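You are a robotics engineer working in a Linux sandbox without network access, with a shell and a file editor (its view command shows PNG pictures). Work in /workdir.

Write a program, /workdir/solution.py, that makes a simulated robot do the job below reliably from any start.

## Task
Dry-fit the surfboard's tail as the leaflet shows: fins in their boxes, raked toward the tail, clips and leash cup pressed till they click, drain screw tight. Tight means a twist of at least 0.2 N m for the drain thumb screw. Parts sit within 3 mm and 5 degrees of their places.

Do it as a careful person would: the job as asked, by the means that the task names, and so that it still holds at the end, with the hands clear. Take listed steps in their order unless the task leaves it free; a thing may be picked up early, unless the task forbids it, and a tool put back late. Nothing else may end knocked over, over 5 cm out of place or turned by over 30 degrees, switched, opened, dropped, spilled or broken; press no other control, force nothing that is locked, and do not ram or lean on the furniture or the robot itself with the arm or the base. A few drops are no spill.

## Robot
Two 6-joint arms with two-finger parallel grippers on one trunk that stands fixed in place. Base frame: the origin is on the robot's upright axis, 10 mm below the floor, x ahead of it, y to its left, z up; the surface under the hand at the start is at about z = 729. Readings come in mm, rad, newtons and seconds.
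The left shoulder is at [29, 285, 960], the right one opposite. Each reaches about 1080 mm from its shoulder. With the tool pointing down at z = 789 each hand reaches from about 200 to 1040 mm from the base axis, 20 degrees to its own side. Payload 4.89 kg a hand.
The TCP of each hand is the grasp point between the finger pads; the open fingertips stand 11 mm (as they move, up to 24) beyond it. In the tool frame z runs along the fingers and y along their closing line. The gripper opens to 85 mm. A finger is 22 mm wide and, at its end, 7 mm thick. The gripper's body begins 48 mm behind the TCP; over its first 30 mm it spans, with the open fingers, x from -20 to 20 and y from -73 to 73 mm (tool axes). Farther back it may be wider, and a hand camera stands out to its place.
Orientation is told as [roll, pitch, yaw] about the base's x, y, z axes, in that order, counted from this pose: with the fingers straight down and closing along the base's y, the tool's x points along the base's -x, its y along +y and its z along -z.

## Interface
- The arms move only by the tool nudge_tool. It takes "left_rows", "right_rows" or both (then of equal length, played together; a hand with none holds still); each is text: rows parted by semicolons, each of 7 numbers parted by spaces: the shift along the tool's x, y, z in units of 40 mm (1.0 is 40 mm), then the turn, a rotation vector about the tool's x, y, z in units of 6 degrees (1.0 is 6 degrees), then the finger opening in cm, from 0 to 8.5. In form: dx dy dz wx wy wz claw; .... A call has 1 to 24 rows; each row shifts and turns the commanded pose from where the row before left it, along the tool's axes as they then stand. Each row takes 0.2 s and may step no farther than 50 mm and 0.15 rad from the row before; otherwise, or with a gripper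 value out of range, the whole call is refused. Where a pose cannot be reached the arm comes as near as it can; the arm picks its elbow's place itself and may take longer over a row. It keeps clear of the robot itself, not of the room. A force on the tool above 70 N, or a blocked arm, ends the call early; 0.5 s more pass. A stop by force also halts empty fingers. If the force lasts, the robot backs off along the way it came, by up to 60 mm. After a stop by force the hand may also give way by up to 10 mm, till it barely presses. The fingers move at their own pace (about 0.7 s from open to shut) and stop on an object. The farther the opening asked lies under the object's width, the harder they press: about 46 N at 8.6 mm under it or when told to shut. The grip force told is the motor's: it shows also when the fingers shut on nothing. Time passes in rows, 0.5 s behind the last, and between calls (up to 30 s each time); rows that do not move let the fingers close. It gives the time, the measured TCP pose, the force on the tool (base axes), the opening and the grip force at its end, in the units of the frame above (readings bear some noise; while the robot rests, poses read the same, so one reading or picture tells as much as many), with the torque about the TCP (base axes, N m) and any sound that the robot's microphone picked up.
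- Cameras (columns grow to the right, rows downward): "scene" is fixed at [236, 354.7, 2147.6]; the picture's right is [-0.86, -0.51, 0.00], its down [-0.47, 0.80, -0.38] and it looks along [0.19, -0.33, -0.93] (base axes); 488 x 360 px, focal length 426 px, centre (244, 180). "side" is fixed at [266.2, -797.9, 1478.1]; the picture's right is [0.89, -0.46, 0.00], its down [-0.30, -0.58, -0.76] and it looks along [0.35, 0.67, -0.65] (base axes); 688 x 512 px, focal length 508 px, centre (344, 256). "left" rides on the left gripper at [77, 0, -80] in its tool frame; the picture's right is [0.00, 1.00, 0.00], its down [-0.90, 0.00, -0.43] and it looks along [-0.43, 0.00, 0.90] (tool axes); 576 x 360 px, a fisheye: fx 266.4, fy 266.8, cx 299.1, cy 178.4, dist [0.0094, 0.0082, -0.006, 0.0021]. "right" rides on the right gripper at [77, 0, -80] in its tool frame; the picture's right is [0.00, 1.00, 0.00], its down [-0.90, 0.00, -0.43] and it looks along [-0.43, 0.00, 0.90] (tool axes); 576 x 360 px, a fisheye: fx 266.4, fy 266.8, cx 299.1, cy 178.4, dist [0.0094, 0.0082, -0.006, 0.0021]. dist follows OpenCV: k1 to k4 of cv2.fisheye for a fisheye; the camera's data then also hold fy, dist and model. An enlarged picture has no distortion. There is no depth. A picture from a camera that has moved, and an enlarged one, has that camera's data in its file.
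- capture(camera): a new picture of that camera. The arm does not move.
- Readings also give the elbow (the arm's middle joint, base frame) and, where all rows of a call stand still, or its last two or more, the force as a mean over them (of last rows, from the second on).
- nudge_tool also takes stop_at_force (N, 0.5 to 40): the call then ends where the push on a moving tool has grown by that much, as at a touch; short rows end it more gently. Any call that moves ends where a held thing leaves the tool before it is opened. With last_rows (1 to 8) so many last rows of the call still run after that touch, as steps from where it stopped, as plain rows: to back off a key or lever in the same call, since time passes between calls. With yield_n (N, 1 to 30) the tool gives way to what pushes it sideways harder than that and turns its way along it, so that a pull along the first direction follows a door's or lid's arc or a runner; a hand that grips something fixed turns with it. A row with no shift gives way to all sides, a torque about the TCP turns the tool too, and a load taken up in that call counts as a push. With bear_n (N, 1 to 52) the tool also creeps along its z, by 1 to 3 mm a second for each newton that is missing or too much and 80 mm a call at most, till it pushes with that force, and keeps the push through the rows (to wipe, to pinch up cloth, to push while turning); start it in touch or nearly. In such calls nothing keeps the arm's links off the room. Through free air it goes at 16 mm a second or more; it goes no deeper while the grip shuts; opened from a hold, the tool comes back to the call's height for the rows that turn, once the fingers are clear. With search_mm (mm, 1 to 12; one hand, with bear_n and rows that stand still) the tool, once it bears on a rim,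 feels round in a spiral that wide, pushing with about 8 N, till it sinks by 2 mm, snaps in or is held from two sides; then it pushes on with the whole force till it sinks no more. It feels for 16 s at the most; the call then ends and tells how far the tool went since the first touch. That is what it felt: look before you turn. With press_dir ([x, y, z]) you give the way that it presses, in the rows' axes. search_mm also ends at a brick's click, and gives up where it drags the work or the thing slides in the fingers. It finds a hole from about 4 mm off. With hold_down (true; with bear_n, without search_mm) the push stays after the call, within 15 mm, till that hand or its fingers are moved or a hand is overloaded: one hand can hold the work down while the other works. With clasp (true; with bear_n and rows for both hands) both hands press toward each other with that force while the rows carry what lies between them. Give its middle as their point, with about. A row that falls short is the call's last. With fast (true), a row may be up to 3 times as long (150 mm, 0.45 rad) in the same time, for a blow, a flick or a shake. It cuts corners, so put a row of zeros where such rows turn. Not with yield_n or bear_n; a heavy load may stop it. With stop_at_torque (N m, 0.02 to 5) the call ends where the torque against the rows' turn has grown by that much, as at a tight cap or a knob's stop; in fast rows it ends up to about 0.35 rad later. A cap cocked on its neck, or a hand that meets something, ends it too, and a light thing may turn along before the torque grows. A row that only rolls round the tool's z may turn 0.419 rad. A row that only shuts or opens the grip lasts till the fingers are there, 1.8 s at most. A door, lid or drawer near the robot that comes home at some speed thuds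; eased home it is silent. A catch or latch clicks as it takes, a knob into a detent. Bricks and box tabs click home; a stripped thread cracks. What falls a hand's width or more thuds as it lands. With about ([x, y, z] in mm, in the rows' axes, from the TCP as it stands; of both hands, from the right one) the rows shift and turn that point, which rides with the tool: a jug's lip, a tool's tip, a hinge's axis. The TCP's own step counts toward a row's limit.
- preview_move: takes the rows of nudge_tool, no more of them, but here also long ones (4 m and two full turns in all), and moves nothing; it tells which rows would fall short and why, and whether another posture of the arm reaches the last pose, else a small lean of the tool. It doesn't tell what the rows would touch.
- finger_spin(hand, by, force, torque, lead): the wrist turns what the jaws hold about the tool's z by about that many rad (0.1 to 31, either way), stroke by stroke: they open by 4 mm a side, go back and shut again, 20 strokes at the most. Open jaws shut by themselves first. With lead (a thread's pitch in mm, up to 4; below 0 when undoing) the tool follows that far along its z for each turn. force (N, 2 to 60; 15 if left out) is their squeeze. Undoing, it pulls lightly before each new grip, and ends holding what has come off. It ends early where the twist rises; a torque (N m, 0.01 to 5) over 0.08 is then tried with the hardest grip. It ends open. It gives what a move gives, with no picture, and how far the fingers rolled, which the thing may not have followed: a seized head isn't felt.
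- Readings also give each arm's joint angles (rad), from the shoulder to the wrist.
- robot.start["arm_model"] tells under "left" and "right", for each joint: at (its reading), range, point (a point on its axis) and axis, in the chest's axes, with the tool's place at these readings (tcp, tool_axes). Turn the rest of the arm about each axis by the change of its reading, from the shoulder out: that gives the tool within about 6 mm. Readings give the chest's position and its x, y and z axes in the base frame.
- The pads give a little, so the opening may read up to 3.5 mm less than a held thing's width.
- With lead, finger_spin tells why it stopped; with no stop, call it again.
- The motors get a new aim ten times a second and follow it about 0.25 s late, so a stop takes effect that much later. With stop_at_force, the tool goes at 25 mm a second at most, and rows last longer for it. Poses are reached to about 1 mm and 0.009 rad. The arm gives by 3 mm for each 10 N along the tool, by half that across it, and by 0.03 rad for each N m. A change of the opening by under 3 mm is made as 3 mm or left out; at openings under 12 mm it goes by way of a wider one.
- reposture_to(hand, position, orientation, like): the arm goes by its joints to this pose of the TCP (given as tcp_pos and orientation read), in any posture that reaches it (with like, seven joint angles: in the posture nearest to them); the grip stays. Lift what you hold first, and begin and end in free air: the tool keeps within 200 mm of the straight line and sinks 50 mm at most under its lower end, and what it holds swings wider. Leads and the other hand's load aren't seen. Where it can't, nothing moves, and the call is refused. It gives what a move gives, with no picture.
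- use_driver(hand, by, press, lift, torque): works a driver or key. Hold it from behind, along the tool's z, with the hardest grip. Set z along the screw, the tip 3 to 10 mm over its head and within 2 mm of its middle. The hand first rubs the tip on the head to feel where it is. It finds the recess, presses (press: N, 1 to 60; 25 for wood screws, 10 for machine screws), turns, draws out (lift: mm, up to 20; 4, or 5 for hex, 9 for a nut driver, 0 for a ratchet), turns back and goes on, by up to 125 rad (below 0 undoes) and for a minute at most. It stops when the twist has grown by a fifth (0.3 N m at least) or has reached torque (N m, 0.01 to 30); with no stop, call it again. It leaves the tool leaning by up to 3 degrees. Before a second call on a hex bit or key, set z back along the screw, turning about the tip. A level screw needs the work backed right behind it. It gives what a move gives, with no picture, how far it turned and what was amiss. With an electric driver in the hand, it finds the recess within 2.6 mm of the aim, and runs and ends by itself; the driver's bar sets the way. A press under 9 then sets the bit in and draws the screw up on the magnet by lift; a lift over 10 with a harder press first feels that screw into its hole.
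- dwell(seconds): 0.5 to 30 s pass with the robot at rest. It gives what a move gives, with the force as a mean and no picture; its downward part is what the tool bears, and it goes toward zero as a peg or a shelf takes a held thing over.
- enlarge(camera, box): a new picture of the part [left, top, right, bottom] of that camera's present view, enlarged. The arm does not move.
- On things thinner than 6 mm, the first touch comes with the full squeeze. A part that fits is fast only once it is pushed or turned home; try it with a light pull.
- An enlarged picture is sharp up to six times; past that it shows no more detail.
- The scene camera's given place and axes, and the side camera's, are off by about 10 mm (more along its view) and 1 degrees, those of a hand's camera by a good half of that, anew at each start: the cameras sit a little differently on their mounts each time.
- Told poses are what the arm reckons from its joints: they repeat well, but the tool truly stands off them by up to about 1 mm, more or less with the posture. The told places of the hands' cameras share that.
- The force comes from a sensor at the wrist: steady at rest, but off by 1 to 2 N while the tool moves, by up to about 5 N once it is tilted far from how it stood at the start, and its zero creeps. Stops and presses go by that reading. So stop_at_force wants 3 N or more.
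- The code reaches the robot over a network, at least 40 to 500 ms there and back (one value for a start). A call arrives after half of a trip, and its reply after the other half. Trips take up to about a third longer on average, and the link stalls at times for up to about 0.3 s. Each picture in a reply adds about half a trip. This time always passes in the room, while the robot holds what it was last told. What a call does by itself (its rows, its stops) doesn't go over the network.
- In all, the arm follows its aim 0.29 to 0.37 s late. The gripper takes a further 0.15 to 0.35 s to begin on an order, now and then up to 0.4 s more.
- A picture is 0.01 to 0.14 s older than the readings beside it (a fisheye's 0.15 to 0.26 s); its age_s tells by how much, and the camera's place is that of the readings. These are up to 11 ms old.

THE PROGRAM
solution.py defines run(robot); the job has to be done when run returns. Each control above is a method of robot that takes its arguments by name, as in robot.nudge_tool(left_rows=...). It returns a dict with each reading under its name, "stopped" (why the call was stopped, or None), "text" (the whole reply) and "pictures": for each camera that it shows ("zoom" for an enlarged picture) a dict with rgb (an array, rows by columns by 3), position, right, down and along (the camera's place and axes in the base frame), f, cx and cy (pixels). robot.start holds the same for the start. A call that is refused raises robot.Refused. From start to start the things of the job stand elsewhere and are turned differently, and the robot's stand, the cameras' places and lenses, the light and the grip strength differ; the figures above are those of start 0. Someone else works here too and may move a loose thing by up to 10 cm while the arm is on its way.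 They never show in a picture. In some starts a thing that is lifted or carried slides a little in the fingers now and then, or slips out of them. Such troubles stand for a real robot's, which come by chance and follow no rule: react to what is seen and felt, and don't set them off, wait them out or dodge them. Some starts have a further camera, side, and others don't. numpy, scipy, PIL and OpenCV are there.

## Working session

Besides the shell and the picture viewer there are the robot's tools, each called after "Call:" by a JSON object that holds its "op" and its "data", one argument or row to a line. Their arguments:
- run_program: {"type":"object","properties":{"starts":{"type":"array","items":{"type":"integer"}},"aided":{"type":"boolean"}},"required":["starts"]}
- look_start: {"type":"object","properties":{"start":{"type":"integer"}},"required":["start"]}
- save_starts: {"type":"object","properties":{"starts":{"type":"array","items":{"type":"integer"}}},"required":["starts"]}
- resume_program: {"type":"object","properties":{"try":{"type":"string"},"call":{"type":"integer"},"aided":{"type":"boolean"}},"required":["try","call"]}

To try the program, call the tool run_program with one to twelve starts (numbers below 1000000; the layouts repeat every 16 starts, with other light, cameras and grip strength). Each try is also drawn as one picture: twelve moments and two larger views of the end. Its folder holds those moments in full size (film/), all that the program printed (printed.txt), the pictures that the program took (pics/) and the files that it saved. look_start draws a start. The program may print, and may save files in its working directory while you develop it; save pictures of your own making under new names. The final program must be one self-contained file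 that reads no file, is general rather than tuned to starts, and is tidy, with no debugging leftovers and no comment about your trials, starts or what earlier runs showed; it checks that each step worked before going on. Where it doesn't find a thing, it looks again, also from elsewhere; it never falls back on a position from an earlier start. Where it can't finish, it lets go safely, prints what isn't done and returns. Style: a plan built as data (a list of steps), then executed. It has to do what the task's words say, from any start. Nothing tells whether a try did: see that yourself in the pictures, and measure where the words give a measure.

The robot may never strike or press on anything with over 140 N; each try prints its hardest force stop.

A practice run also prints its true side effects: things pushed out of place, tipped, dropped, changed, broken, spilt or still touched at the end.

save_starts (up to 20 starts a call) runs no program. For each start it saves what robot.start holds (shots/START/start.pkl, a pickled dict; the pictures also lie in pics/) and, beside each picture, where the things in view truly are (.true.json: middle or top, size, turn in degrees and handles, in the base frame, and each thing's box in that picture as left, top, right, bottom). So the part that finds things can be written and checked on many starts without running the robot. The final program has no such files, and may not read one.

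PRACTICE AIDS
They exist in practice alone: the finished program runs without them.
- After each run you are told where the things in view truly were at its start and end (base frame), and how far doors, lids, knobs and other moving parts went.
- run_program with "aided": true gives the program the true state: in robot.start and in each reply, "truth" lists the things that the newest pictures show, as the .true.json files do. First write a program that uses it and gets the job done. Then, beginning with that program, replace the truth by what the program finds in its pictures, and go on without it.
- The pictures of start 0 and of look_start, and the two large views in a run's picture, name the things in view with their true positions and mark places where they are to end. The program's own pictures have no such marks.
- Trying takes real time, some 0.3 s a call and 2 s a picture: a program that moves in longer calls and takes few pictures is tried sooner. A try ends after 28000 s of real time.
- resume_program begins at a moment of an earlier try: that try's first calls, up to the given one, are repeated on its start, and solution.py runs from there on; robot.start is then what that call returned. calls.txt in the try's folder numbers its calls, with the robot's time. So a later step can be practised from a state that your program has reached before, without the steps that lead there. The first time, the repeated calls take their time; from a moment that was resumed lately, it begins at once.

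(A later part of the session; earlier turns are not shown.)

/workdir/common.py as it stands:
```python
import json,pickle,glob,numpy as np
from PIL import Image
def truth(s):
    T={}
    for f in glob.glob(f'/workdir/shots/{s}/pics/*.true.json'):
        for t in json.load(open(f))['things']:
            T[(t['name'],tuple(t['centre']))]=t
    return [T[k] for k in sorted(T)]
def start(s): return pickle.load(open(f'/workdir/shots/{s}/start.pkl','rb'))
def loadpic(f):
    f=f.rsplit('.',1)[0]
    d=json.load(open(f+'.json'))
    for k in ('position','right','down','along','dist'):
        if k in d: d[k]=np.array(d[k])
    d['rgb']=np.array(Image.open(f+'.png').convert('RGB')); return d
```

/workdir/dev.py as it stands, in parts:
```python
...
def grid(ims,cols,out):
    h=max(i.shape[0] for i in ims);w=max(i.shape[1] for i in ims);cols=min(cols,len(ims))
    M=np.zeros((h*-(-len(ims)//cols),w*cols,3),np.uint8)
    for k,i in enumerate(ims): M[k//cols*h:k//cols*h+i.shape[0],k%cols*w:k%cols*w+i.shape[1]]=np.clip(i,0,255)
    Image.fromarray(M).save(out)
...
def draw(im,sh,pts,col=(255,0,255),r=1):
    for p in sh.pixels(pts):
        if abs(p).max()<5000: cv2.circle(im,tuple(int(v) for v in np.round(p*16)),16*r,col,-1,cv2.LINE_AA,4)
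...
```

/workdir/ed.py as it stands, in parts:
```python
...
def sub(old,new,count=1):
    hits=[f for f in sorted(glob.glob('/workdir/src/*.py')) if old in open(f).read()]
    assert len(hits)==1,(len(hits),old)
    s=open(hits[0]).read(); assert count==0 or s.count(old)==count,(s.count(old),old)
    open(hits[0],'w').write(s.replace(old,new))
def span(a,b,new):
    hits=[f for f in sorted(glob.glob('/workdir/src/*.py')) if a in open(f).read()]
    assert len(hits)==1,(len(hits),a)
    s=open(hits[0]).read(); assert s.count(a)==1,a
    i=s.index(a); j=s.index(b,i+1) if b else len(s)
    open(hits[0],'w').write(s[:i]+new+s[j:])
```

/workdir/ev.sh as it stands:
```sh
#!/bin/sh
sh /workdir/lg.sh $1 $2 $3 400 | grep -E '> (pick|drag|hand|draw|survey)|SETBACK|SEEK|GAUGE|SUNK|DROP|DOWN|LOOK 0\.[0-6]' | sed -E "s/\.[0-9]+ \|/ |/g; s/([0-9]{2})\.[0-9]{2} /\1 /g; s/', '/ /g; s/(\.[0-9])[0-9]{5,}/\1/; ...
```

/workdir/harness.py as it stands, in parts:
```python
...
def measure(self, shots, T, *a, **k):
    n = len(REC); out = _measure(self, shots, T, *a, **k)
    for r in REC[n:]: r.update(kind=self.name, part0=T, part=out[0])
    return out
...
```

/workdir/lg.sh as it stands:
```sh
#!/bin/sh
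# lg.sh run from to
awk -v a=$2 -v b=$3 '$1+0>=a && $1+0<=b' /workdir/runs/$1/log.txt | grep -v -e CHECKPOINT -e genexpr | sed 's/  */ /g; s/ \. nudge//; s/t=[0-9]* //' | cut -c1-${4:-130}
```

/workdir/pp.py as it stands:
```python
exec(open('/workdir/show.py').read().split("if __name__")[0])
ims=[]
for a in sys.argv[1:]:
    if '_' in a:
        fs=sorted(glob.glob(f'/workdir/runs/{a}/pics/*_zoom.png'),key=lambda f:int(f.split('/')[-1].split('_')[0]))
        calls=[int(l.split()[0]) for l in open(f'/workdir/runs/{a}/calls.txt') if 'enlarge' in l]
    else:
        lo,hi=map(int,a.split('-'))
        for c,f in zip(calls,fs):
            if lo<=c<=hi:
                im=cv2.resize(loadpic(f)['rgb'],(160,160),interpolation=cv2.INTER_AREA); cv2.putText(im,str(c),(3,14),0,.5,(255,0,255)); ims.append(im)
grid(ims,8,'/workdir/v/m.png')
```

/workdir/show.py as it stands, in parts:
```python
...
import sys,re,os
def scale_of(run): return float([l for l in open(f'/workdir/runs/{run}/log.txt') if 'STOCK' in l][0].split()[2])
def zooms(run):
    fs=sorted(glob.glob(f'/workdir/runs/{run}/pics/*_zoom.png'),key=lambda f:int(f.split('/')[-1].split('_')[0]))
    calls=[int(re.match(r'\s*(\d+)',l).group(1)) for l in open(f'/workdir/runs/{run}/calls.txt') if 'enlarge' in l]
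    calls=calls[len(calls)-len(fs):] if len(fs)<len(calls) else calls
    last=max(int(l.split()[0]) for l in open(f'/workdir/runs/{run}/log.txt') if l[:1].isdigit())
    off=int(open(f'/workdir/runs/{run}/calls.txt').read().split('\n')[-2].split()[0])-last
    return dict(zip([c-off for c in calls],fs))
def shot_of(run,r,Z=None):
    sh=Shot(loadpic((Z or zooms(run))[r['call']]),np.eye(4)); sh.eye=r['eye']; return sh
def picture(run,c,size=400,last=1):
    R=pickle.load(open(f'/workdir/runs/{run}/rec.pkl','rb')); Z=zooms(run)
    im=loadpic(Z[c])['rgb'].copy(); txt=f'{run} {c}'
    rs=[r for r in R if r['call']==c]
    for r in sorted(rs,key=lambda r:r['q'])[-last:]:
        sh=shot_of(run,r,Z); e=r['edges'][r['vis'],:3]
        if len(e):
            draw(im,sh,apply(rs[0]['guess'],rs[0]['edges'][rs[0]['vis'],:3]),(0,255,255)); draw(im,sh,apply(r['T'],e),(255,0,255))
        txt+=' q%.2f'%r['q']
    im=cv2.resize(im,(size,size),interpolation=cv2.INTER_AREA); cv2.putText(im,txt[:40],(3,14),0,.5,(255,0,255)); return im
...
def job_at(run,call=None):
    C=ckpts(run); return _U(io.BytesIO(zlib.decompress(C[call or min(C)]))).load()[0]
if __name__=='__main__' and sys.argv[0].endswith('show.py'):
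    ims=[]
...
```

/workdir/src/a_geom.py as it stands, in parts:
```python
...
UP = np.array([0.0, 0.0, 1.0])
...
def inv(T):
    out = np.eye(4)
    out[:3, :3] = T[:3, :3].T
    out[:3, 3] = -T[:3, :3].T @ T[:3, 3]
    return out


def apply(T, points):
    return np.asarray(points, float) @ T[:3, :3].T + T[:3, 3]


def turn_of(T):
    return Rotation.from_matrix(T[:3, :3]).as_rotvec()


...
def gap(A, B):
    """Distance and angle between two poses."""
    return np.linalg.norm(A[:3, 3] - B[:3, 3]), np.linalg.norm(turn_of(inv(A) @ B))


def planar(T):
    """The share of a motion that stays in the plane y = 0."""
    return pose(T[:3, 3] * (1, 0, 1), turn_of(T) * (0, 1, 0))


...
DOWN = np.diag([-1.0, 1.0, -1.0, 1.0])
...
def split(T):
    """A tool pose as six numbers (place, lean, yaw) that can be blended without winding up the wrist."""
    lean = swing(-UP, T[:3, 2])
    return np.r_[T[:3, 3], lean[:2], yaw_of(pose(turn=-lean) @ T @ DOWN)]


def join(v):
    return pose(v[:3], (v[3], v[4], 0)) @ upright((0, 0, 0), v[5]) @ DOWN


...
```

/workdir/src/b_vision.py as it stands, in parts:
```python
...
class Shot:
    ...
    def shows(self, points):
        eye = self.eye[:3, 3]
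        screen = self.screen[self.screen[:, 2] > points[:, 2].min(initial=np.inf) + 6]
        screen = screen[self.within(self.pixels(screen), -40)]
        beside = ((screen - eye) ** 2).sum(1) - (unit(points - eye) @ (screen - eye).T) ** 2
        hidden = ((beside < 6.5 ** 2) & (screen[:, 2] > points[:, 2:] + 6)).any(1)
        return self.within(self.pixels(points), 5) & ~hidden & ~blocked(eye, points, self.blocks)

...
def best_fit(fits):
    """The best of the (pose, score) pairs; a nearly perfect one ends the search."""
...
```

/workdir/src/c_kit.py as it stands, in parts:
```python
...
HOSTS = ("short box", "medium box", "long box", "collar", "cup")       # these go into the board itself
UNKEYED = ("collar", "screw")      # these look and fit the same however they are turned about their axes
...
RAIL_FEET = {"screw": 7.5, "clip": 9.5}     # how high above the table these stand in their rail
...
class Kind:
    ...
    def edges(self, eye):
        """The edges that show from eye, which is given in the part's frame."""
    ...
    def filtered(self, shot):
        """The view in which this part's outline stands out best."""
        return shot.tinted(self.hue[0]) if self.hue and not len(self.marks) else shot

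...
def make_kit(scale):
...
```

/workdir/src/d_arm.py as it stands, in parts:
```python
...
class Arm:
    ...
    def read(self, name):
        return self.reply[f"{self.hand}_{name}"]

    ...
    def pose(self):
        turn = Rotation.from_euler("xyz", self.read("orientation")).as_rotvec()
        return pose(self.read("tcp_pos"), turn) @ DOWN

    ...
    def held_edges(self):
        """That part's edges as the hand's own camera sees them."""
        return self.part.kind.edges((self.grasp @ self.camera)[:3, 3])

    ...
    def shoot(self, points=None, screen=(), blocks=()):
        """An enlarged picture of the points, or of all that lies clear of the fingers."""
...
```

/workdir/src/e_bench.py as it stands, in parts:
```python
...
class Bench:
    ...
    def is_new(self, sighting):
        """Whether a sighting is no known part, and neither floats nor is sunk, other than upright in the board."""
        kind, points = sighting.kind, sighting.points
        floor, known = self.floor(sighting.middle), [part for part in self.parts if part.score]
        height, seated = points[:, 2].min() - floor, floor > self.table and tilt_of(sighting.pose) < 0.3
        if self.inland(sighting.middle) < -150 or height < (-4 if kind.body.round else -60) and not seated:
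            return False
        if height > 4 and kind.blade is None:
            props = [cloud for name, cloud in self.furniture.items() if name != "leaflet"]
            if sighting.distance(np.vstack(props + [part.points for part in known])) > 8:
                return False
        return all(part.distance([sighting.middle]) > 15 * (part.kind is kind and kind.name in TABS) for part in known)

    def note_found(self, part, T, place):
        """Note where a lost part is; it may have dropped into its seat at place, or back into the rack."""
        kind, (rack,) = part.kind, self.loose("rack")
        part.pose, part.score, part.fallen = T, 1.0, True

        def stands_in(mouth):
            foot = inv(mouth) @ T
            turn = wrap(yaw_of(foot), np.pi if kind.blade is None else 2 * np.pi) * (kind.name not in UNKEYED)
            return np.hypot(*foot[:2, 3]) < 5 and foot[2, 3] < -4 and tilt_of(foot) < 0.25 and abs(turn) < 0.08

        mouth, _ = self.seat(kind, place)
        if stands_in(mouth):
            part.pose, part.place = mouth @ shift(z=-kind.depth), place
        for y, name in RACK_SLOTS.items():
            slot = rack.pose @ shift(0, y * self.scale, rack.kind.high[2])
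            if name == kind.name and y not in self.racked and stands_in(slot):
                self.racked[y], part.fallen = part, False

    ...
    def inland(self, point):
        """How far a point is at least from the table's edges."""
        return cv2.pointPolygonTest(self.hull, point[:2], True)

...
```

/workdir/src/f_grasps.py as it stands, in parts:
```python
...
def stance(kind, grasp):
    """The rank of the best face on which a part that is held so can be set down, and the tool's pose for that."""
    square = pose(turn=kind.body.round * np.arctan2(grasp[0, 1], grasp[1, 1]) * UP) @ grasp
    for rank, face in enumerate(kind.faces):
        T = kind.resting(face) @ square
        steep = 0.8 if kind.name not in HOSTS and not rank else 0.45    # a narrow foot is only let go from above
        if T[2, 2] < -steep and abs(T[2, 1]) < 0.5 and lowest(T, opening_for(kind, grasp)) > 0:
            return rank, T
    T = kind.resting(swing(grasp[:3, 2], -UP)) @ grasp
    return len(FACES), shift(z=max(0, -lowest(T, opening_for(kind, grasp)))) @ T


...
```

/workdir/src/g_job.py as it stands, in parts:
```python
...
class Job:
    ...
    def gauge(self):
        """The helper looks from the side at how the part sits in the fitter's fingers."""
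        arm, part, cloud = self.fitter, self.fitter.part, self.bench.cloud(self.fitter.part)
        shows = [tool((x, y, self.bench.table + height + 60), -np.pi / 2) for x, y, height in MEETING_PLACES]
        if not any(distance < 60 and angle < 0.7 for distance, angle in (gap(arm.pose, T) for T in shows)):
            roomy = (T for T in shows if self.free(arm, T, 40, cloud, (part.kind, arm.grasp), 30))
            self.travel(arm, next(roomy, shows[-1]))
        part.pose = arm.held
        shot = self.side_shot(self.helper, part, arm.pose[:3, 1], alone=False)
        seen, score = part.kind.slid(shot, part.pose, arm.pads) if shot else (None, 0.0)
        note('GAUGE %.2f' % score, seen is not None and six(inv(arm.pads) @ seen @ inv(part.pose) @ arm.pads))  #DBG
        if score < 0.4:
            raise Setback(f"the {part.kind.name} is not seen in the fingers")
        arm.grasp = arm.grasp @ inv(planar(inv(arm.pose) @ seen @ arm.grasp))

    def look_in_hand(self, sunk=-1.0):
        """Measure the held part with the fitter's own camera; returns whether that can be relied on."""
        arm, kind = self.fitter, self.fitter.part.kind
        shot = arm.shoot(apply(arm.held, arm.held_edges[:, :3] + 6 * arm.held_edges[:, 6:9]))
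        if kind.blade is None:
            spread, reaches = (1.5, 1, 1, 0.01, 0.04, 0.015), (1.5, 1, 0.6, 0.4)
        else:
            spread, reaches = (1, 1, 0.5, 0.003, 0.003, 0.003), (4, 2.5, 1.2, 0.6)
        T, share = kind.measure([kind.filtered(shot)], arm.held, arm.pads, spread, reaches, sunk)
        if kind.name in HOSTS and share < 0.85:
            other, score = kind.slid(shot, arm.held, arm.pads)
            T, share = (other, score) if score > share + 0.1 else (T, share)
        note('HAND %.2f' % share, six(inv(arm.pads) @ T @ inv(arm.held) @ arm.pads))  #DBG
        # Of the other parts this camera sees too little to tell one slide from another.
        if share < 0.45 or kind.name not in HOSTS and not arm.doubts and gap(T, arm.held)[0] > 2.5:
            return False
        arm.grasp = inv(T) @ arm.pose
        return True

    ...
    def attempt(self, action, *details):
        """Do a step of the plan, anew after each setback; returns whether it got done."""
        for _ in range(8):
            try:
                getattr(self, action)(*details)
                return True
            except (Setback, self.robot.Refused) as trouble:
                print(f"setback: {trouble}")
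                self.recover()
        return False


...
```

View /workdir/v/m.png

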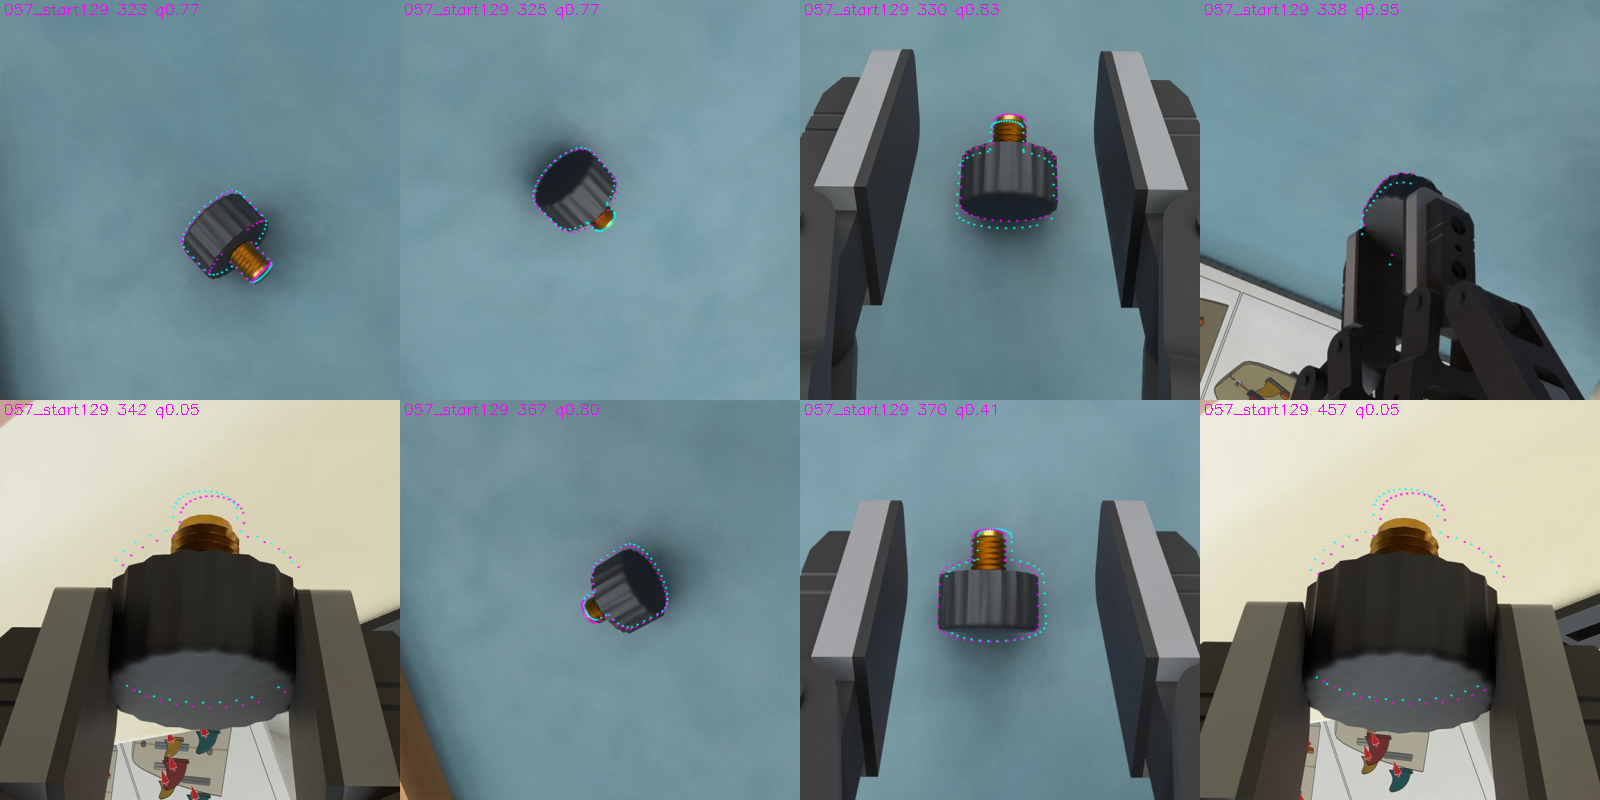

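```bash
cd /workdir && sh lg.sh 057_start129 353 358 200; sh lg.sh 057_start129 404 414 200; sh lg.sh 057_start129 467 471 200; cat src/a_geom.py | sed -n 20,138p
```

```text
353 l [681.9 418.9 898.8] F [ 0.8 -1.4 1.1] w 25.9 
353 STEP 9 ('fit', 'screw', 'drain', 'tighten')
353 > set_down left 
353 DOWN 0 True [689.59 -142.07 755.20 | 1010 2440 -273]
354 l [ 689.5 -143. 801.8] F [ 1.2 -0.9 1.2] w 25.6 
355 l stop=4 [ 690.1 -142.7 765.4] F [ 0. -1.4 2.8] w 0.0 the held thing left the tool 
356 l [ 690.3 -142.5 764.4] F [ 0.4 -1.4 1.6] w 8.0 
357 l [ 677.4 -130. 794.1] F [ 0.8 -1.5 0.8] w 8.0 
357 > seek screw [699.68 -152.34 720.87 | -3 -3 -783] drain
358 l [ 433.2 582.7 1079.1] F [ 0.7 -1.6 0.2] w 8.0 
404 LOOK 0.83 [0.03 -0.87 1.00 | 22 -7 0]
405 l [ 711.8 -130.9 757.3] F [-0.6 -1.8 1. ] w 33.6 
406 l stop=6 [ 712.7 -131.6 737. ] F [-0.6 -1.5 1.2] w 33.6 
407 l [ 712.7 -131.6 736.7] F [-0.5 -1.4 1.2] w 25.9 
408 l [ 712.7 -131.9 752. ] F [-0.7 -1.6 0.5] w 25.9 
408 > set_down left 
408 DOWN 0 True [688.37 -140.84 746.96 | 1013 2446 -270]
409 l [ 688. -140.9 792.8] F [ 1.1 -1.2 0.8] w 25.9 
410 l [ 688. -140.7 771.3] F [ 1. -1.2 1.4] w 25.9 
411 l stop=4 [ 688.5 -140.9 747.3] F [ 0.9 -1.5 2.2] w 25.9 TOUCH 
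412 l [ 688.5 -140.9 747.2] F [ 1. -1.1 1.9] w 34.6 
413 l [ 675.7 -128.2 777.7] F [ 1.3 -1.2 0.5] w 33.9 
413 > seek screw [699.25 -151.79 711.02 | -4 -3 -545] drain
414 l [ 434.1 582.9 1080.6] F [ 1.1 -1. 1.2] w 34.6 
467 l [681. 421. 898.9] F [ 1.2 -1.5 1. ] w 25.6 
467 STEP 9 ('fit', 'screw', 'drain', 'tighten')
467 > set_down left 
467 DOWN 0 True [688.86 -141.51 756.22 | 990 2399 -306]
468 l [ 688.4 -142.3 801.6] F [ 1. -1.2 1.6] w 25.6 
469 l stop=4 [ 688.6 -142.4 751.8] F [ 1.6 -1.5 1.9] w 25.6 
470 l [ 688.6 -142.5 751.9] F [ 1. -1.6 1.5] w 33.9 
471 l [ 675. -129. 780.7] F [ 1.2 -1.3 0.9] w 33.9 
471 > seek screw [698.86 -152.52 706.22 | 0 -2 -784] drain


class Setback(Exception):
    """An action did not have the effect that was expected of it."""


# ---------------------------------------------------------------- geometry

def pose(place=(0, 0, 0), turn=(0, 0, 0)):
    T = np.eye(4)
    T[:3, :3] = cv2.Rodrigues(np.array(turn, float))[0]
    T[:3, 3] = place
    return T


def shift(x=0.0, y=0.0, z=0.0):
    T = np.eye(4)
    T[:3, 3] = x, y, z
    return T


def upright(place, yaw):
    return pose(place, (0, 0, yaw))


def inv(T):
    out = np.eye(4)
    out[:3, :3] = T[:3, :3].T
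    out[:3, 3] = -T[:3, :3].T @ T[:3, 3]
    return out


def apply(T, points):
    return np.asarray(points, float) @ T[:3, :3].T + T[:3, 3]


def turn_of(T):
    return Rotation.from_matrix(T[:3, :3]).as_rotvec()


def yaw_of(T):
    return np.arctan2(T[1, 0], T[0, 0])


def tilt_of(T):
    return np.arccos(np.clip(T[2, 2], -1, 1))


def wrap(angle, period=2 * np.pi):
    return (angle + period / 2) % period - period / 2


def unit(v):
    return v / (np.linalg.norm(v, axis=-1, keepdims=True) + 1e-12)


def gap(A, B):
    """Distance and angle between two poses."""
    return np.linalg.norm(A[:3, 3] - B[:3, 3]), np.linalg.norm(turn_of(inv(A) @ B))


def planar(T):
    """The share of a motion that stays in the plane y = 0."""
    return pose(T[:3, 3] * (1, 0, 1), turn_of(T) * (0, 1, 0))


def swing(a, b):
    """Rotation vector of the shortest turn that takes direction a to direction b."""
    axis = np.cross(a, b)
    return unit(axis) * np.arctan2(np.linalg.norm(axis), np.dot(a, b))


def lattice(low, high, step):
    """Points, at most step apart, that fill a block."""
    lines = [np.linspace(a, b, int(np.ceil((b - a) / step)) + 1) for a, b in zip(low, high)]
    return np.stack(np.meshgrid(*lines), -1).reshape(-1, 3)


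def distances(points, blocks):
    """For each block (low corner, high corner) how far the nearest point lies outside it."""
    beyond = np.maximum(blocks[:, None, 0] - points, points - blocks[:, None, 1])
    return (np.linalg.norm(np.maximum(beyond, 0), axis=2) + np.minimum(beyond.max(2), 0)).min(1, initial=1e3)


def padded(points, margin):
    """The corners of an upright block that holds the points with a margin."""
    return corners([(points.min(0) - margin, points.max(0) + margin)])


def corners(blocks):
    return np.array([corner for block in blocks for corner in itertools.product(*np.transpose(block))])


DOWN = np.diag([-1.0, 1.0, -1.0, 1.0])


def tool(place, yaw=0.0, pitch=0.0, roll=0.0):
    """Tool pose: fingers down, pitched about the closing line, rolled, and turned by yaw."""
    return upright(place, yaw) @ pose(turn=(roll, 0, 0)) @ pose(turn=(0, pitch, 0)) @ DOWN


def split(T):
    """A tool pose as six numbers (place, lean, yaw) that can be blended without winding up the wrist."""
    lean = swing(-UP, T[:3, 2])
    return np.r_[T[:3, 3], lean[:2], yaw_of(pose(turn=-lean) @ T @ DOWN)]


def join(v):
    return pose(v[:3], (v[3], v[4], 0)) @ upright((0, 0, 0), v[5]) @ DOWN


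def between(A, B, step, turn=0.13):
    """Tool poses from A (left out) to B, at most step and turn apart."""
    a, b = split(A), split(B)
    d = b - a
    n = int(max(1, np.ceil(np.linalg.norm(d[:3]) / step),
                np.ceil((np.linalg.norm(d[3:5]) + abs(d[5])) / turn)))
    return [join(a + d * k / n) for k in range(1, n + 1)]
```

```bash
cd /workdir && cat > st2.py <<'EOF'
import glob,re,sys
name=sys.argv[1]
for f in sorted(glob.glob('runs/0[2-9]*/log.txt')):
    if int(f[5:8])<int(sys.argv[2]): continue
    cur=None; out=[]; step=None
    def flush():
        s=' '.join(out)
        if '!' in s: print(f[5:-8], s[:400])
    for l in open(f):
        if ' STEP ' in l:
            st=l.split()[2]
            if st!=step: flush(); out=[]; step=st
            cur=("'%s'"%name) in l
        if not cur: continue
        c=l.split()[0]
        if '> pick' in l:
            m=re.findall(r'\[([^\]]*)\]',l); import numpy as np; from scipy.spatial.transform import Rotation as R
            a=[R.from_rotvec(np.array(x.split('|')[1].split(),float)/1000).as_matrix() for x in m[:2]]
            out.append('%s:P%s(t%.0f,g%.0f)'%(c,'L' if ' left ' in l else 'R',np.degrees(np.arccos(a[0][2,2])),np.degrees(np.arctan2(a[1][2,0],-a[1][2,2]))))
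        elif ' DOWN ' in l: out.append('D'+l.split()[2])
        elif ' GAUGE ' in l: out.append('G'+l.split()[2][1:]+('z%.0f'%float(l.split()[5]) if '[' in l else ''))
        elif ' HAND ' in l: out.append('H'+l.split()[2][1:])
        elif ' SUNK ' in l: out.append('S'+l.split()[2])
        elif '> hand_over' in l: out.append('HO')
        elif 'SETBACK' in l: out.append('!'+('drop' if 'left the tool' in l else ' '.join(l.split()[4:6])[:12].replace(' ','_')))
    flush()
EOF
python3 st2.py screw 28
```

```text
030_start10 277:PL(t0,g-0) !is_not 330:PL(t0,g-0) H.96 S7.1
030_start3 237:PL(t0,g-0) H.96 !for_the G.90z-0 H.96 !for_the 272:PL(t1,g-0) !is_not 286:PL(t5,g10) H.89 S5.9
035_start15 365:PL(t0,g20) !drop 380:PL(t1,g20) H.96 S9.4 !is_not !does_not 423:PL(t180,g-135) D1 464:PR(t91,g-45) D0 481:PR(t180,g-135) D1 497:PR(t94,g-45) D0 514:PL(t0,g20) H.95 S6.1
035_start3 334:PL(t0,g20) !drop 349:PL(t0,g20) !did_not 359:PL(t0,g20) !did_not 368:PL(t0,g20) !did_not 421:PL(t0,g20) !is_not 427:PL(t0,g20) !is_not
035_start4 585:PL(t0,g20) !drop 601:PL(t2,g20) H.95 S10.7 !does_not !was_found
044_start11 910:PL(t0,g20) !drop 927:PL(t0,g20) G.69z-5 H.31 !has_shifted G.62z1 H.41 !has_shifted D0 963:PR(t180,g-135) D1 985:PL(t93,g-30) G.95z-1 H.67 S3.7 G.92z-0 H.42 !has_shifted G.97z1 H.49 S4.1
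044_start3 373:PL(t0,g20) !drop 390:PL(t0,g20) G.78z-1 H.93 S7.0
044_start4 464:PL(t0,g20) !drop 479:PL(t178,g-135) D1 499:PL(t89,g-90) !arm_was 520:PL(t90,g45) D6 712:PL(t74,g-20) G.84z6 H.12 !has_shifted G.98z-0 H.09 !has_shifted D1 !screw_was
044_start5 411:PL(t0,g20) !drop 430:PL(t175,g-135) D1 450:PL(t89,g-30) D0 472:PR(t179,g-135) D1 673:PL(t91,g-30) G.96z1 H.77 S6.4
044_start7 444:PL(t0,g20) !drop 459:PL(t180,g-135) D1 481:PL(t91,g-30) D0 504:PR(t180,g-135) D1 521:PL(t93,g-135) D6 543:PL(t90,g-30) G.93z0 H.85 S7.8
045_start12 359:PL(t0,g20) !drop 374:PL(t93,g-30) G.96z0 H.85 S6.9
045_start4 298:PL(t0,g20) !drop 313:PL(t180,g180) D3 333:PL(t180,g180) D3 355:PL(t176,g-180) D3 376:PL(t176,g180) D3 398:PL(t0,g20) G.70z-6 D2 424:PL(t91,g-90) D1 !hold_on
045_start7 408:PL(t0,g20) !drop 423:PL(t92,g-30) G.87z0 H.86 S7.5
045_start8 264:PL(t0,g20) !drop 282:PL(t92,g-90) D1 330:PL(t90,g-30) G.97z1 H.78 S6.1
057_start129 325:PL(t92,g-30) G.94z5 H.05 !has_shifted G.96z-0 H.05 !has_shifted D0 367:PR(t78,g-30) !is_not 377:PL(t93,g-90) D1 399:PL(t91,g-30) D0 422:PR(t178,g-135) D1 440:PL(t91,g-30) G.89z4 H.05 !has_shifted G.87z0 H.05 !has_shifted D0 480:PL(t3,g20) G.83z3 H.91 S6.1/workdir/st2.py:19: RuntimeWarning: invalid value encountered in arccos
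  out.append('%s:P%s(t%.0f,g%.0f)'%(c,'L' if ' left ' in l else 'R',np.degrees(np.arccos(a[0][2,2])),np.degrees(np.arctan2(a[1][2,0],-a[1][2,2]))))
```

```bash
cd /workdir && python3 st2.py clip 36 | cut -c1-260
```

```text
038_start1 726:PL(t0,g20) !drop 743:PR(t180,g-135) D1 761:PL(t90,g-30) G.93z1 H.75 S0.7 G.96z-0 H.71 S0.3 G.94z0 H.75 S2.0 G.94z0 H.74 S0.8 G.89z0 H.72 S0.6 G.90z0 H.71 S0.7 G.96z-0 H.74 S3.2 G.96z-0 H.75 S0.6 G.97z1 !does_not G.94z0 H.71 S0.6 G.93z-0 H.69 S0.
038_start1 1038:PL(t0,g20) !drop 1055:PL(t93,g0) D3 1075:PR(t90,g-113) HO G.97z1 H.57 S11.9
038_start1 1115:PL(t0,g20) !drop 1135:PR(t179,g-135) D1 1154:PR(t90,g-30) D0 1171:PL(t0,g20) G.74z1 H.94 S10.5
038_start1 1200:PL(t0,g20) !drop 1217:PR(t10,g23) D0 1236:PL(t90,g-158) D1 1259:PR(t90,g-30) D0 1277:PL(t0,g20) G.73z0 H.97 S10.2
038_start1 1309:PL(t0,g20) !drop 1325:PL(t0,g-0) D0 1343:PL(t0,g20) G.69z2 H.98 S10.6
040_start0 505:PL(t0,g20) !drop 522:PL(t92,g45) !did_not 537:PL(t94,g-68) D2 556:PL(t90,g-30) G.94z-2 H.77 S8.5
040_start0 669:PL(t0,g20) H.00 !drop !clip_was
040_start10 679:PL(t0,g20) !drop 698:PR(t94,g-68) !did_not 711:PR(t96,g-68) D2 728:PR(t90,g-30) D0 745:PL(t0,g20) G.86z-1 H.94 S10.9
040_start10 777:PL(t0,g20) !drop 795:PR(t89,g-90) HO G.95z0 H.98 S10.8
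043_start17 510:PL(t0,g20) !drop 528:PL(t1,g20) G.55z-5 H.40 !has_shifted G.90z3 H.99 S10.0 !does_not 573:PL(t180,g-135) D1 590:PL(t90,g-30) G.85z1 H.90 S8.8
043_start17 686:PL(t0,g20) !drop 705:PR(t97,g113) HO G.80z1 H.94 S9.2
```

```bash
cd /workdir && cat ed.py dev.py && cat > t_h2.py <<'EOF'
exec(open('/workdir/show.py').read().split("if __name__")[0])
ims=[]
for run in sys.argv[1:]:
    R=pickle.load(open(f'runs/{run}/rec.pkl','rb')); Z=zooms(run); kit=make_kit(job_at(run).bench.scale)
    L=open(f'runs/{run}/log.txt').read().split('\n'); g=False; calls=[]
    for l in L:
        if ' GAUGE ' in l: g=l
        if ' HAND ' in l:
            if g: calls.append((int(l.split()[0]),g))
            g=False
    for c,g in calls:
        r=[r for r in R if r['call']==c][0]
        if r['kind'] not in ('clip','screw'): continue
        k=kit[r['kind']]; sh=shot_of(run,r,Z); sh.blocks=r['blocks']
        T,q=k.measure([k.filtered(sh)],r['part0'],r['guess'],(1.5,1,4,.01,.04,.015),np.geomspace(6,.4,4))
        d=inv(r['guess'])@T@inv(r['part0'])@r['guess']
        print(run,c,r['kind'],'%.2f -> %.2f'%(r['q'],q),d[:3,3].round(1),(1000*turn_of(d)).round(),g.split('GAUGE')[1])
        im=sh.image.astype(np.uint8).copy(); e=apply(T,k.edges(apply(inv(T),sh.eye[:3,3]))[:,:3]); draw(im,sh,e[sh.shows(e)],(255,0,255))
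        im=cv2.resize(im,(300,300),interpolation=cv2.INTER_AREA); cv2.putText(im,f'{run} {c} {q:.2f}',(3,14),0,.5,(255,0,255))
        if r['q']<0.6 or q<0.6: ims.append(im)
grid(ims[:15],5,'v/m.png')
EOF
python3 t_h2.py 057_start129 044_start11 044_start4 044_start5 044_start7 045_start12 045_start7 045_start8 043_start17 040_start0 040_start10
```

```text
import glob
def sub(old,new,count=1):
    hits=[f for f in sorted(glob.glob('/workdir/src/*.py')) if old in open(f).read()]
    assert len(hits)==1,(len(hits),old)
    s=open(hits[0]).read(); assert count==0 or s.count(old)==count,(s.count(old),old)
    open(hits[0],'w').write(s.replace(old,new))
def span(a,b,new):
    hits=[f for f in sorted(glob.glob('/workdir/src/*.py')) if a in open(f).read()]
    assert len(hits)==1,(len(hits),a)
    s=open(hits[0]).read(); assert s.count(a)==1,a
    i=s.index(a); j=s.index(b,i+1) if b else len(s)
    open(hits[0],'w').write(s[:i]+new+s[j:])
import glob
exec(''.join(open(f).read() for f in sorted(glob.glob('/workdir/src/*.py'))))
from common import *
np.set_printoptions(precision=2,suppress=True,linewidth=200)
def mkshot(f,mount,camera,w=85):
    p=loadpic(f); sh=Shot(p,mount); H=sh.told@inv(camera)
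    return Shot(p,mount,[(H,lo-1.5,hi+1.5) for lo,hi in hand_blocks(w)[:9]])
def grid(ims,cols,out):
    h=max(i.shape[0] for i in ims);w=max(i.shape[1] for i in ims);cols=min(cols,len(ims))
    M=np.zeros((h*-(-len(ims)//cols),w*cols,3),np.uint8)
    for k,i in enumerate(ims): M[k//cols*h:k//cols*h+i.shape[0],k%cols*w:k%cols*w+i.shape[1]]=np.clip(i,0,255)
    Image.fromarray(M).save(out)
def plane(sh,T,xs,ys,step,tick=20):
    x,y=np.meshgrid(np.arange(*xs,step),np.arange(*ys,step)); px=sh.pixels(apply(T,np.stack([x,y,0*x],-1)))
    im=(sh.sample(px)*sh.within(px)[...,None]).astype(np.uint8).copy()
    for a in range(-1000,1000,tick):
        for b in range(-1000,1000,tick):
            if xs[0]<=a<xs[1] and ys[0]<=b<ys[1]: cv2.circle(im,(int((a-xs[0])/step),int((b-ys[0])/step)),3 if a%100==0 and b%100==0 else 1,(255,0,255),-1)
    return im
def draw(im,sh,pts,col=(255,0,255),r=1):
    for p in sh.pixels(pts):
        if abs(p).max()<5000: cv2.circle(im,tuple(int(v) for v in np.round(p*16)),16*r,col,-1,cv2.LINE_AA,4)
NAME={'short box':'short fin box','medium box':'medium fin box','long box':'long fin box','collar':'drain collar','clip':'lock clip','small fin':'small side fin','large fin':'large side fin','keel':'keel fin'}
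def true_bench(st):
    d=start(st); sh=Shot(d['pictures']['left'],np.eye(4)); B=find_board(sh,np.array([700,250,800.]))
    B,q=refine([(sh,board_edges(1))],B,[10,10,10,.03,.03,.03],(8,4,2,1)); tr=truth(st)
    t=[t for t in tr if t['name']=='long fin box'][0]; sc=t['size'][0]/166
    p=sh.eye[:3,3]+(B[:3,3]-sh.eye[:3,3])*sc; p[2]=t['foot_top_z'][0]+80*sc
    b=Bench(upright(p,yaw_of(B)),sc); b.parts=[]
    for n,tn in NAME.items():
        for t in tr:
            if t['name']==tn: k=b.kit[n]; b.parts.append(Part(k,upright(t['centre'],np.radians(t['yaw']))@shift(*-k.middle)))
    class Rb: start=d
    return b,{h:Arm(Rb,h) for h in HANDS}
def renew(J):
    """an old checkpoint's job with the present kit"""
    o=J.bench; b=Bench(o.board,o.scale); b.parts=[]; b.racked={}
    for p in o.parts:
        q=Part(b.kit[p.kind.name],p.pose,p.score,p.place); b.parts.append(q)
        for y,f in o.racked.items():
            if f is p: b.racked[y]=q
    b.furniture.update(o.furniture); b.spots=getattr(o,'spots',b.spots); J.bench=b
    for a in J.arms: a.doubts=0
    return J
def six(T): return '[%s | %s]' % (' '.join('%.2f' % v for v in T[:3, 3]), ' '.join('%.0f' % v for v in 1000 * turn_of(T)))
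057_start129 342 screw 0.05 -> 0.92 [-1.6  0.  -2.9] [  0. -45.  -0.]  0.94 [1.12 0.61 4.53 | -10 -5 6]
057_start129 352 screw 0.05 -> 0.92 [-1.5 -0.  -2.9] [  0. -55.  -0.]  0.96 [-0.17 1.11 -0.09 | -12 13 7]
057_start129 457 screw 0.05 -> 0.87 [-1.5 -0.2 -3.4] [  1. -81.   0.]  0.89 [1.66 0.17 4.01 | -4 43 2]
057_start129 466 screw 0.05 -> 0.85 [-1.3 -0.4 -3.4] [  2. -92.  -0.]  0.87 [-0.05 0.45 0.23 | -7 14 6]
057_start129 495 screw 0.91 -> 0.93 [-0.3  0.4 -1.7] [ -2. -15.  -0.]  0.83 [0.91 0.17 3.40 | -7 78 13]
044_start11 943 screw 0.31 -> 0.53 [-0.  -0.1  3.6] [  2. -87.  -2.]  0.69 [-2.74 0.33 -5.45 | -0 640 -33]
044_start11 952 screw 0.41 -> 0.60 [-1.6  0.2  2.7] [  1. -48.  -1.]  0.62 [1.16 0.33 1.49 | 0 -84 -1]
044_start11 998 screw 0.67 -> 0.88 [-2.1  0.3  6.1] [  -2. -101.    1.]  0.95 [-0.03 0.82 -1.49 | -5 -36 3]
044_start11 1015 screw 0.42 -> 0.76 [-1.1 -0.1  5.2] [   0. -133.    0.]  0.92 [-1.04 0.37 -0.32 | -0 41 -0]
044_start11 1024 screw 0.49 -> 0.77 [-1.3 -0.1  5.1] [  1. -96.   0.]  0.97 [0.39 0.47 0.61 | -4 -44 1]
044_start4 729 screw 0.12 -> 0.78 [-1.4 -0.3 -1.9] [  4. -34.  -3.]  0.84 [-2.57 0.60 6.10 | -4 338 2]
044_start4 738 screw 0.09 -> 0.70 [-1.9 -0.3 -1.7] [  3. -19.  -3.]  0.98 [0.27 0.88 -0.34 | -4 -2 3]
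044_start5 691 screw 0.77 -> 0.58 [-1.5  0.4  0.7] [   1. -101.   -1.]  0.96 [1.54 -0.08 1.36 | 0 4 -0]
044_start7 559 screw 0.85 -> 0.86 [-0.5 -0.2  0.8] [  1. -24.  -1.]  0.93 [-0.24 1.08 0.40 | -9 10 6]
045_start12 391 screw 0.85 -> 0.85 [0.3 0.4 1.6] [ -0. -29.   0.]  0.96 [-0.25 0.23 0.30 | 0 -37 -0]
045_start7 436 screw 0.86 -> 0.87 [0.2 0.  0.7] [ -2. -63.   1.]  0.87 [-0.83 1.00 0.43 | 2 22 2]
045_start8 348 screw 0.78 -> 0.82 [-1.1  0.1  2.5] [ -1. -24.   0.]  0.97 [1.12 0.40 1.02 | 0 1 -0]
043_start17 546 clip 0.40 -> 0.33 [ 2.9  0.3 -2.5] [  0. -54.   2.]  0.55 [0.25 0.45 -4.87 | -1 504 5]
043_start17 556 clip 0.99 -> 0.99 [-1.6 -0.3  1.3] [  2. -13.   0.]  0.90 [-0.37 -0.52 3.19 | -1 -447 0]
043_start17 602 clip 0.90 -> 0.90 [-1.5 -0.   0.1] [ -0. -17.  -0.]  0.85 [0.92 0.26 1.18 | 1 22 -11]
043_start17 731 clip 0.94 -> 0.95 [-1.4 -0.5  0.4] [-4. 24.  2.]  0.80 [0.92 -0.28 1.37 | -1 -18 -4]
040_start0 572 clip 0.77 -> 0.72 [-0.6 -0.1  2.8] [3. 7. 2.]  0.94 [-1.04 1.18 -1.88 | -0 -9 3]
040_start10 762 clip 0.94 -> 0.95 [-0.3  0.1  1.5] [-0. 14. -1.]  0.86 [0.09 0.72 -1.45 | 2 -40 13]
040_start10 822 clip 0.98 -> 0.98 [-0.8 -0.1  1. ] [-6. 16.  5.]  0.95 [1.16 1.40 0.42 | -6 -20 7]
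```

View /workdir/v/m.png

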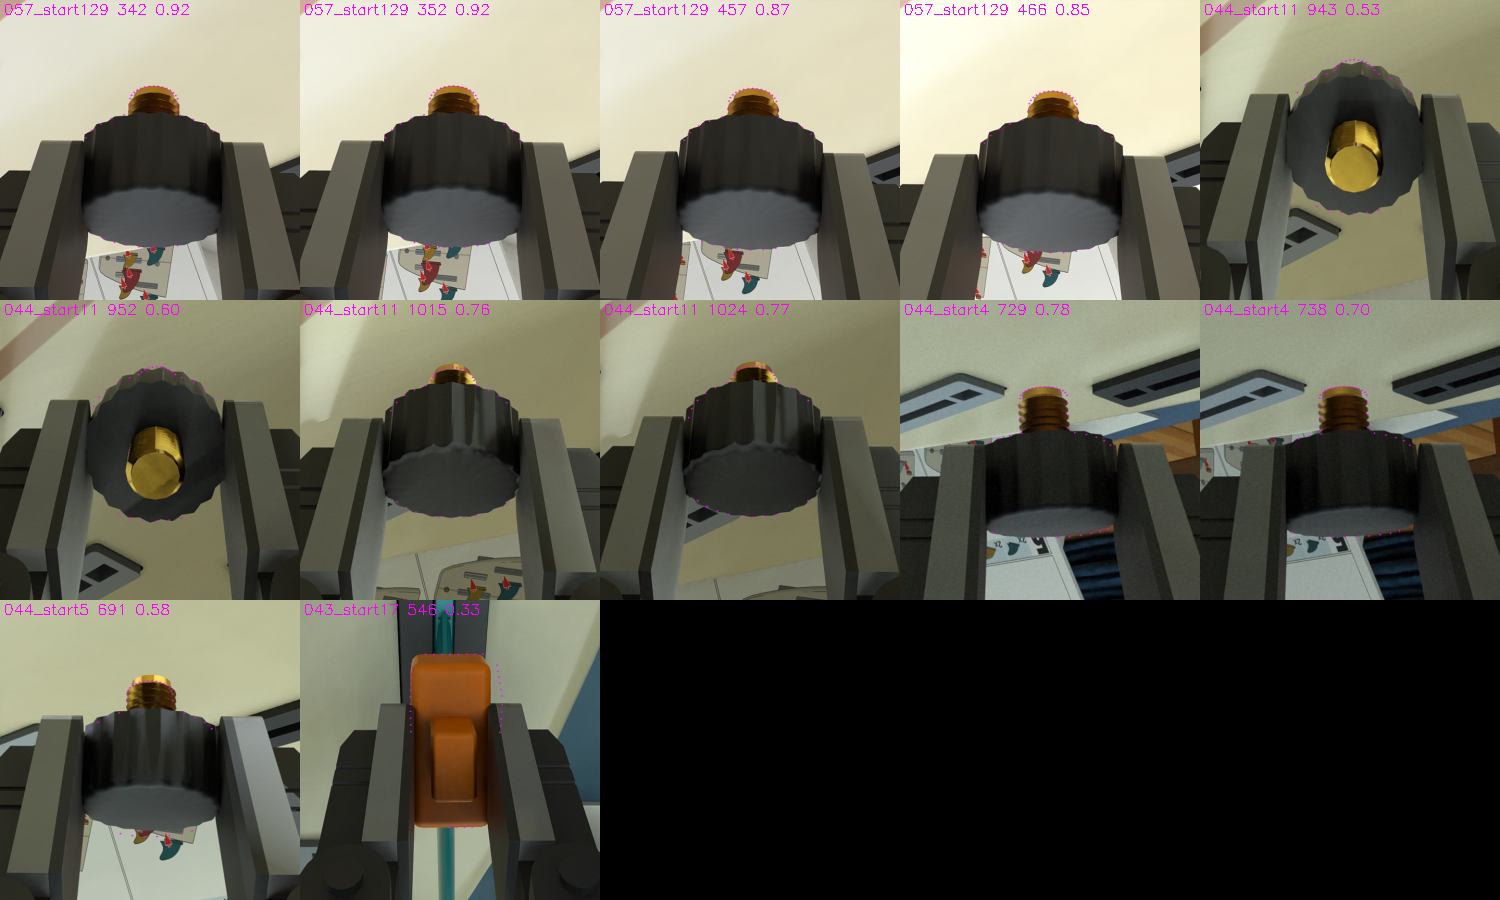

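```bash
cd /workdir && cat t_ex.py; sh ev.sh 044_start11 905 935 150; sh ev.sh 043_start17 505 535 150; sh ev.sh 045_start4 298 430 150; grep -h 'STOCK' runs/044_start11/log.txt | cut -c1-50
```

```text
exec(open('show.py').read())
import time
def note(*a): pass
def shot_at(run,J,c,Z,screen):
    p=loadpic(Z[c]); L=[l for l in open(f'runs/{run}/log.txt') if l.startswith(f'{c-1} ') and 'nudge' in l][0]
    arm=J.fitter if ' nudge l' in L else J.helper
    sh=Shot(p,arm.mount); T=sh.told@inv(arm.camera)
    return Shot(p,arm.mount,hand_at(T,85)[:-3],screen)
for run,calls,name,place,at in (('044_start9',(358,360,362),'collar','drain',(680,-100)),('044_start11',(409,411,413),'cup','leash',(634,272)),('044_start11',(386,388,390),'cup','leash',(634,272)),('044_start4',(536,541,543),'screw','drain',(685,0))):
    C=ckpts(run); J=job_at(run,max(c for c in C if c<calls[0])); B=J.bench; B.kit=make_kit(B.scale)
    for p in B.parts:
        p.kind=B.kit[p.kind.name]
        if p.kind.name==name: p.write_off()
    Z=zooms(run); calls=[min(Z,key=lambda k:abs(k-c)) for c in calls]; S=[shot_at(run,J,c,Z,B.screen() if c==calls[0] else B.cloud()) for c in calls]
    t=time.time(); G=[g for g in B.guesses(S[0],np.r_[at,B.table],B.kit[name]) if np.linalg.norm(g.middle[:2]-at)<25]
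    T,q=G[0].kind.triangulate(S,[g.pose for g in G[:8]],B.likenesses(G[0],place),lambda T:B.is_new(Part(G[0].kind,T)))
    print(run,name,'%.2f'%q,six(T),apply(T,G[0].kind.middle).round(),'%.0f s'%(time.time()-t))
908 SEEK cup 0.47 [543 -161 744 | 2014 114 -2230] ['0.36 0.34']
908 ! no loose cup was found
910 > pick screw [534 35 731 | -0 0 585] left [-0.00 -8.23 40 | -2031 -2031 -359] 33.4
918 DROP screw [573 331 827 | -6 5 821]
927 SEEK screw 0.95 [571 302 790 | -3 3 1463] ['0.99 0.66 0.61']
927 > pick screw [571 302 790 | -3 3 1463] left [-5.82 -5.82 40 | -2743 -1136 -485] 33.7
510 > pick clip [505 -228 720 | 0 -0 1443] left [-8.23 0.00 39 | 3094 -0 547] 23.7
518 ! the left arm was held up: stopped in row 13 (left hand): the held thing left the tool; the commanded pose is now the measured one
528 SEEK clip 0.94 [567 -108 700 | 10 2 5] ['0.97 0.92 0.92']
528 > pick clip [567 -108 700 | 10 2 5] left [8.23 -0.00 39 | -0 -2792 -0] 23.7
298 > pick screw [519 24 727 | -1 0 2694] left [-8.23 0.00 39 | 3094 -0 547] 32.9
305 DROP screw [571 195 823 | -10 6 2628]
313 SEEK screw 0.82 [603 133 745 | -813 -3033 1] 0.71
313 > pick screw [603 133 745 | -813 -3033 1] left [0.00 -0.00 -4 | -0 -0 785] 33.1
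319 DOWN 3 False [681 -41 749 | 1202 2902 0]
333 SEEK screw 0.81 [680 -42 745 | -2829 -1363 -0] 0.75
333 > pick screw [680 -42 745 | -2829 -1363 -0] left [0.00 -0.00 -4 | -0 -0 -1571] 32.9
342 DOWN 3 False [681 -41 749 | 1202 2902 -0]
355 SEEK screw 0.87 [680 -42 746 | 2775 -1342 -74] 0.85
355 > pick screw [680 -42 746 | 2775 -1342 -74] left [0.00 -0.00 -4 | -0 0 1963] 33.1
363 DOWN 3 False [681 -41 749 | 1202 2902 -0]
376 SEEK screw 0.82 [681 -43 746 | -1538 -2667 70] 0.83
376 > pick screw [681 -43 746 | -1538 -2667 70] left [0.00 -0.00 -4 | -0 -0 -1178] 33.1
385 DOWN 3 False [681 -41 749 | 1202 2902 -0]
398 SEEK screw 0.86 [681 -42 709 | 0 -2 -524] 0.76
398 > pick screw [681 -42 709 | 0 -2 -524] left [8.23 -0.00 39 | -0 -2792 -0] 32.9
410 GAUGE 0.70 [5.89 -0.15 -5 | 3 -433 2]
410 DOWN 2 True [691 -31 748 | 2455 1017 -1021]
424 SEEK screw 0.76 [696 -27 733 | 1778 744 -1730] 0.78
424 > pick screw [696 -27 733 | 1778 744 -1730] left [-20 0.00 17 | 0 1571 0] 32.9
```

```bash
cd /workdir && python3 - <<'EOF'
exec(open('/workdir/ed.py').read())
span('    def look_in_hand(self, sunk=-1.0):','        if kind.name in HOSTS and share < 0.85:','''    def look_in_hand(self, sunk=-1.0, play=1):
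        """Measure the held part with the fitter's own camera; returns whether that can be relied on.

        play tells by how many millimetres its place along the fingers is unsure.
        """
        arm, kind = self.fitter, self.fitter.part.kind
        shot = arm.shoot(apply(arm.held, arm.held_edges[:, :3] + 6 * arm.held_edges[:, 6:9]))
        if kind.blade is None:
            spread, searches = (1.5, 1, play, 0.01, 0.04, 0.015), np.geomspace(1.5 * np.arange(1, play + 1), 0.4, 4).T
        else:
            spread, searches = (1, 1, 0.5, 0.003, 0.003, 0.003), [(4, 2.5, 1.2, 0.6)]
        T, share = best_fit(kind.measure([kind.filtered(shot)], arm.held, arm.pads, spread, reaches, sunk)
                            for reaches in searches)
''')
sub('gap(T, arm.held)[0] > 2.5:','gap(T, arm.held)[0] > 2.5 * play:')
sub('''        arm.grasp = arm.grasp @ inv(planar(inv(arm.pose) @ seen @ arm.grasp))
''','''        arm.grasp = arm.grasp @ inv(planar(inv(arm.pose) @ seen @ arm.grasp))
        if part.kind.name in RAIL_FEET:
            self.look_in_hand(play=4)
''')
sub('''        if self.inland(sighting.middle) < -150 or height < (-4 if kind.body.round else -60) and not seated:
''','''        deepest = 4 if kind.high[0] < 25 and not seated else 7 if kind.name in RAIL_FEET else 60
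        if self.inland(sighting.middle) < -150 or height < -deepest:
''')
sub('''        part.pose, part.score, part.fallen = T, 1.0, True
''','''        if kind.name in UNKEYED:        # with its y axis level, so are the closing lines of some of its grasps
            T = T @ pose(turn=np.arctan2(T[2, 1], T[2, 0]) * UP)
        part.pose, part.score, part.fallen = T, 1.0, True
''')
sub('''        steep = 0.8 if kind.name not in HOSTS and not rank else 0.45    # a narrow foot is only let go from above
''','''        steep = 0.45 if rank or kind.name in HOSTS else 0.93 if kind.body.round else 0.8    # a narrow foot tips easily
''')
sub('for _ in range(8):\n            try:','for _ in range(14):\n            try:')
EOF
python3 pp.py 055_start134 330-680
```

```text
(no output)
```

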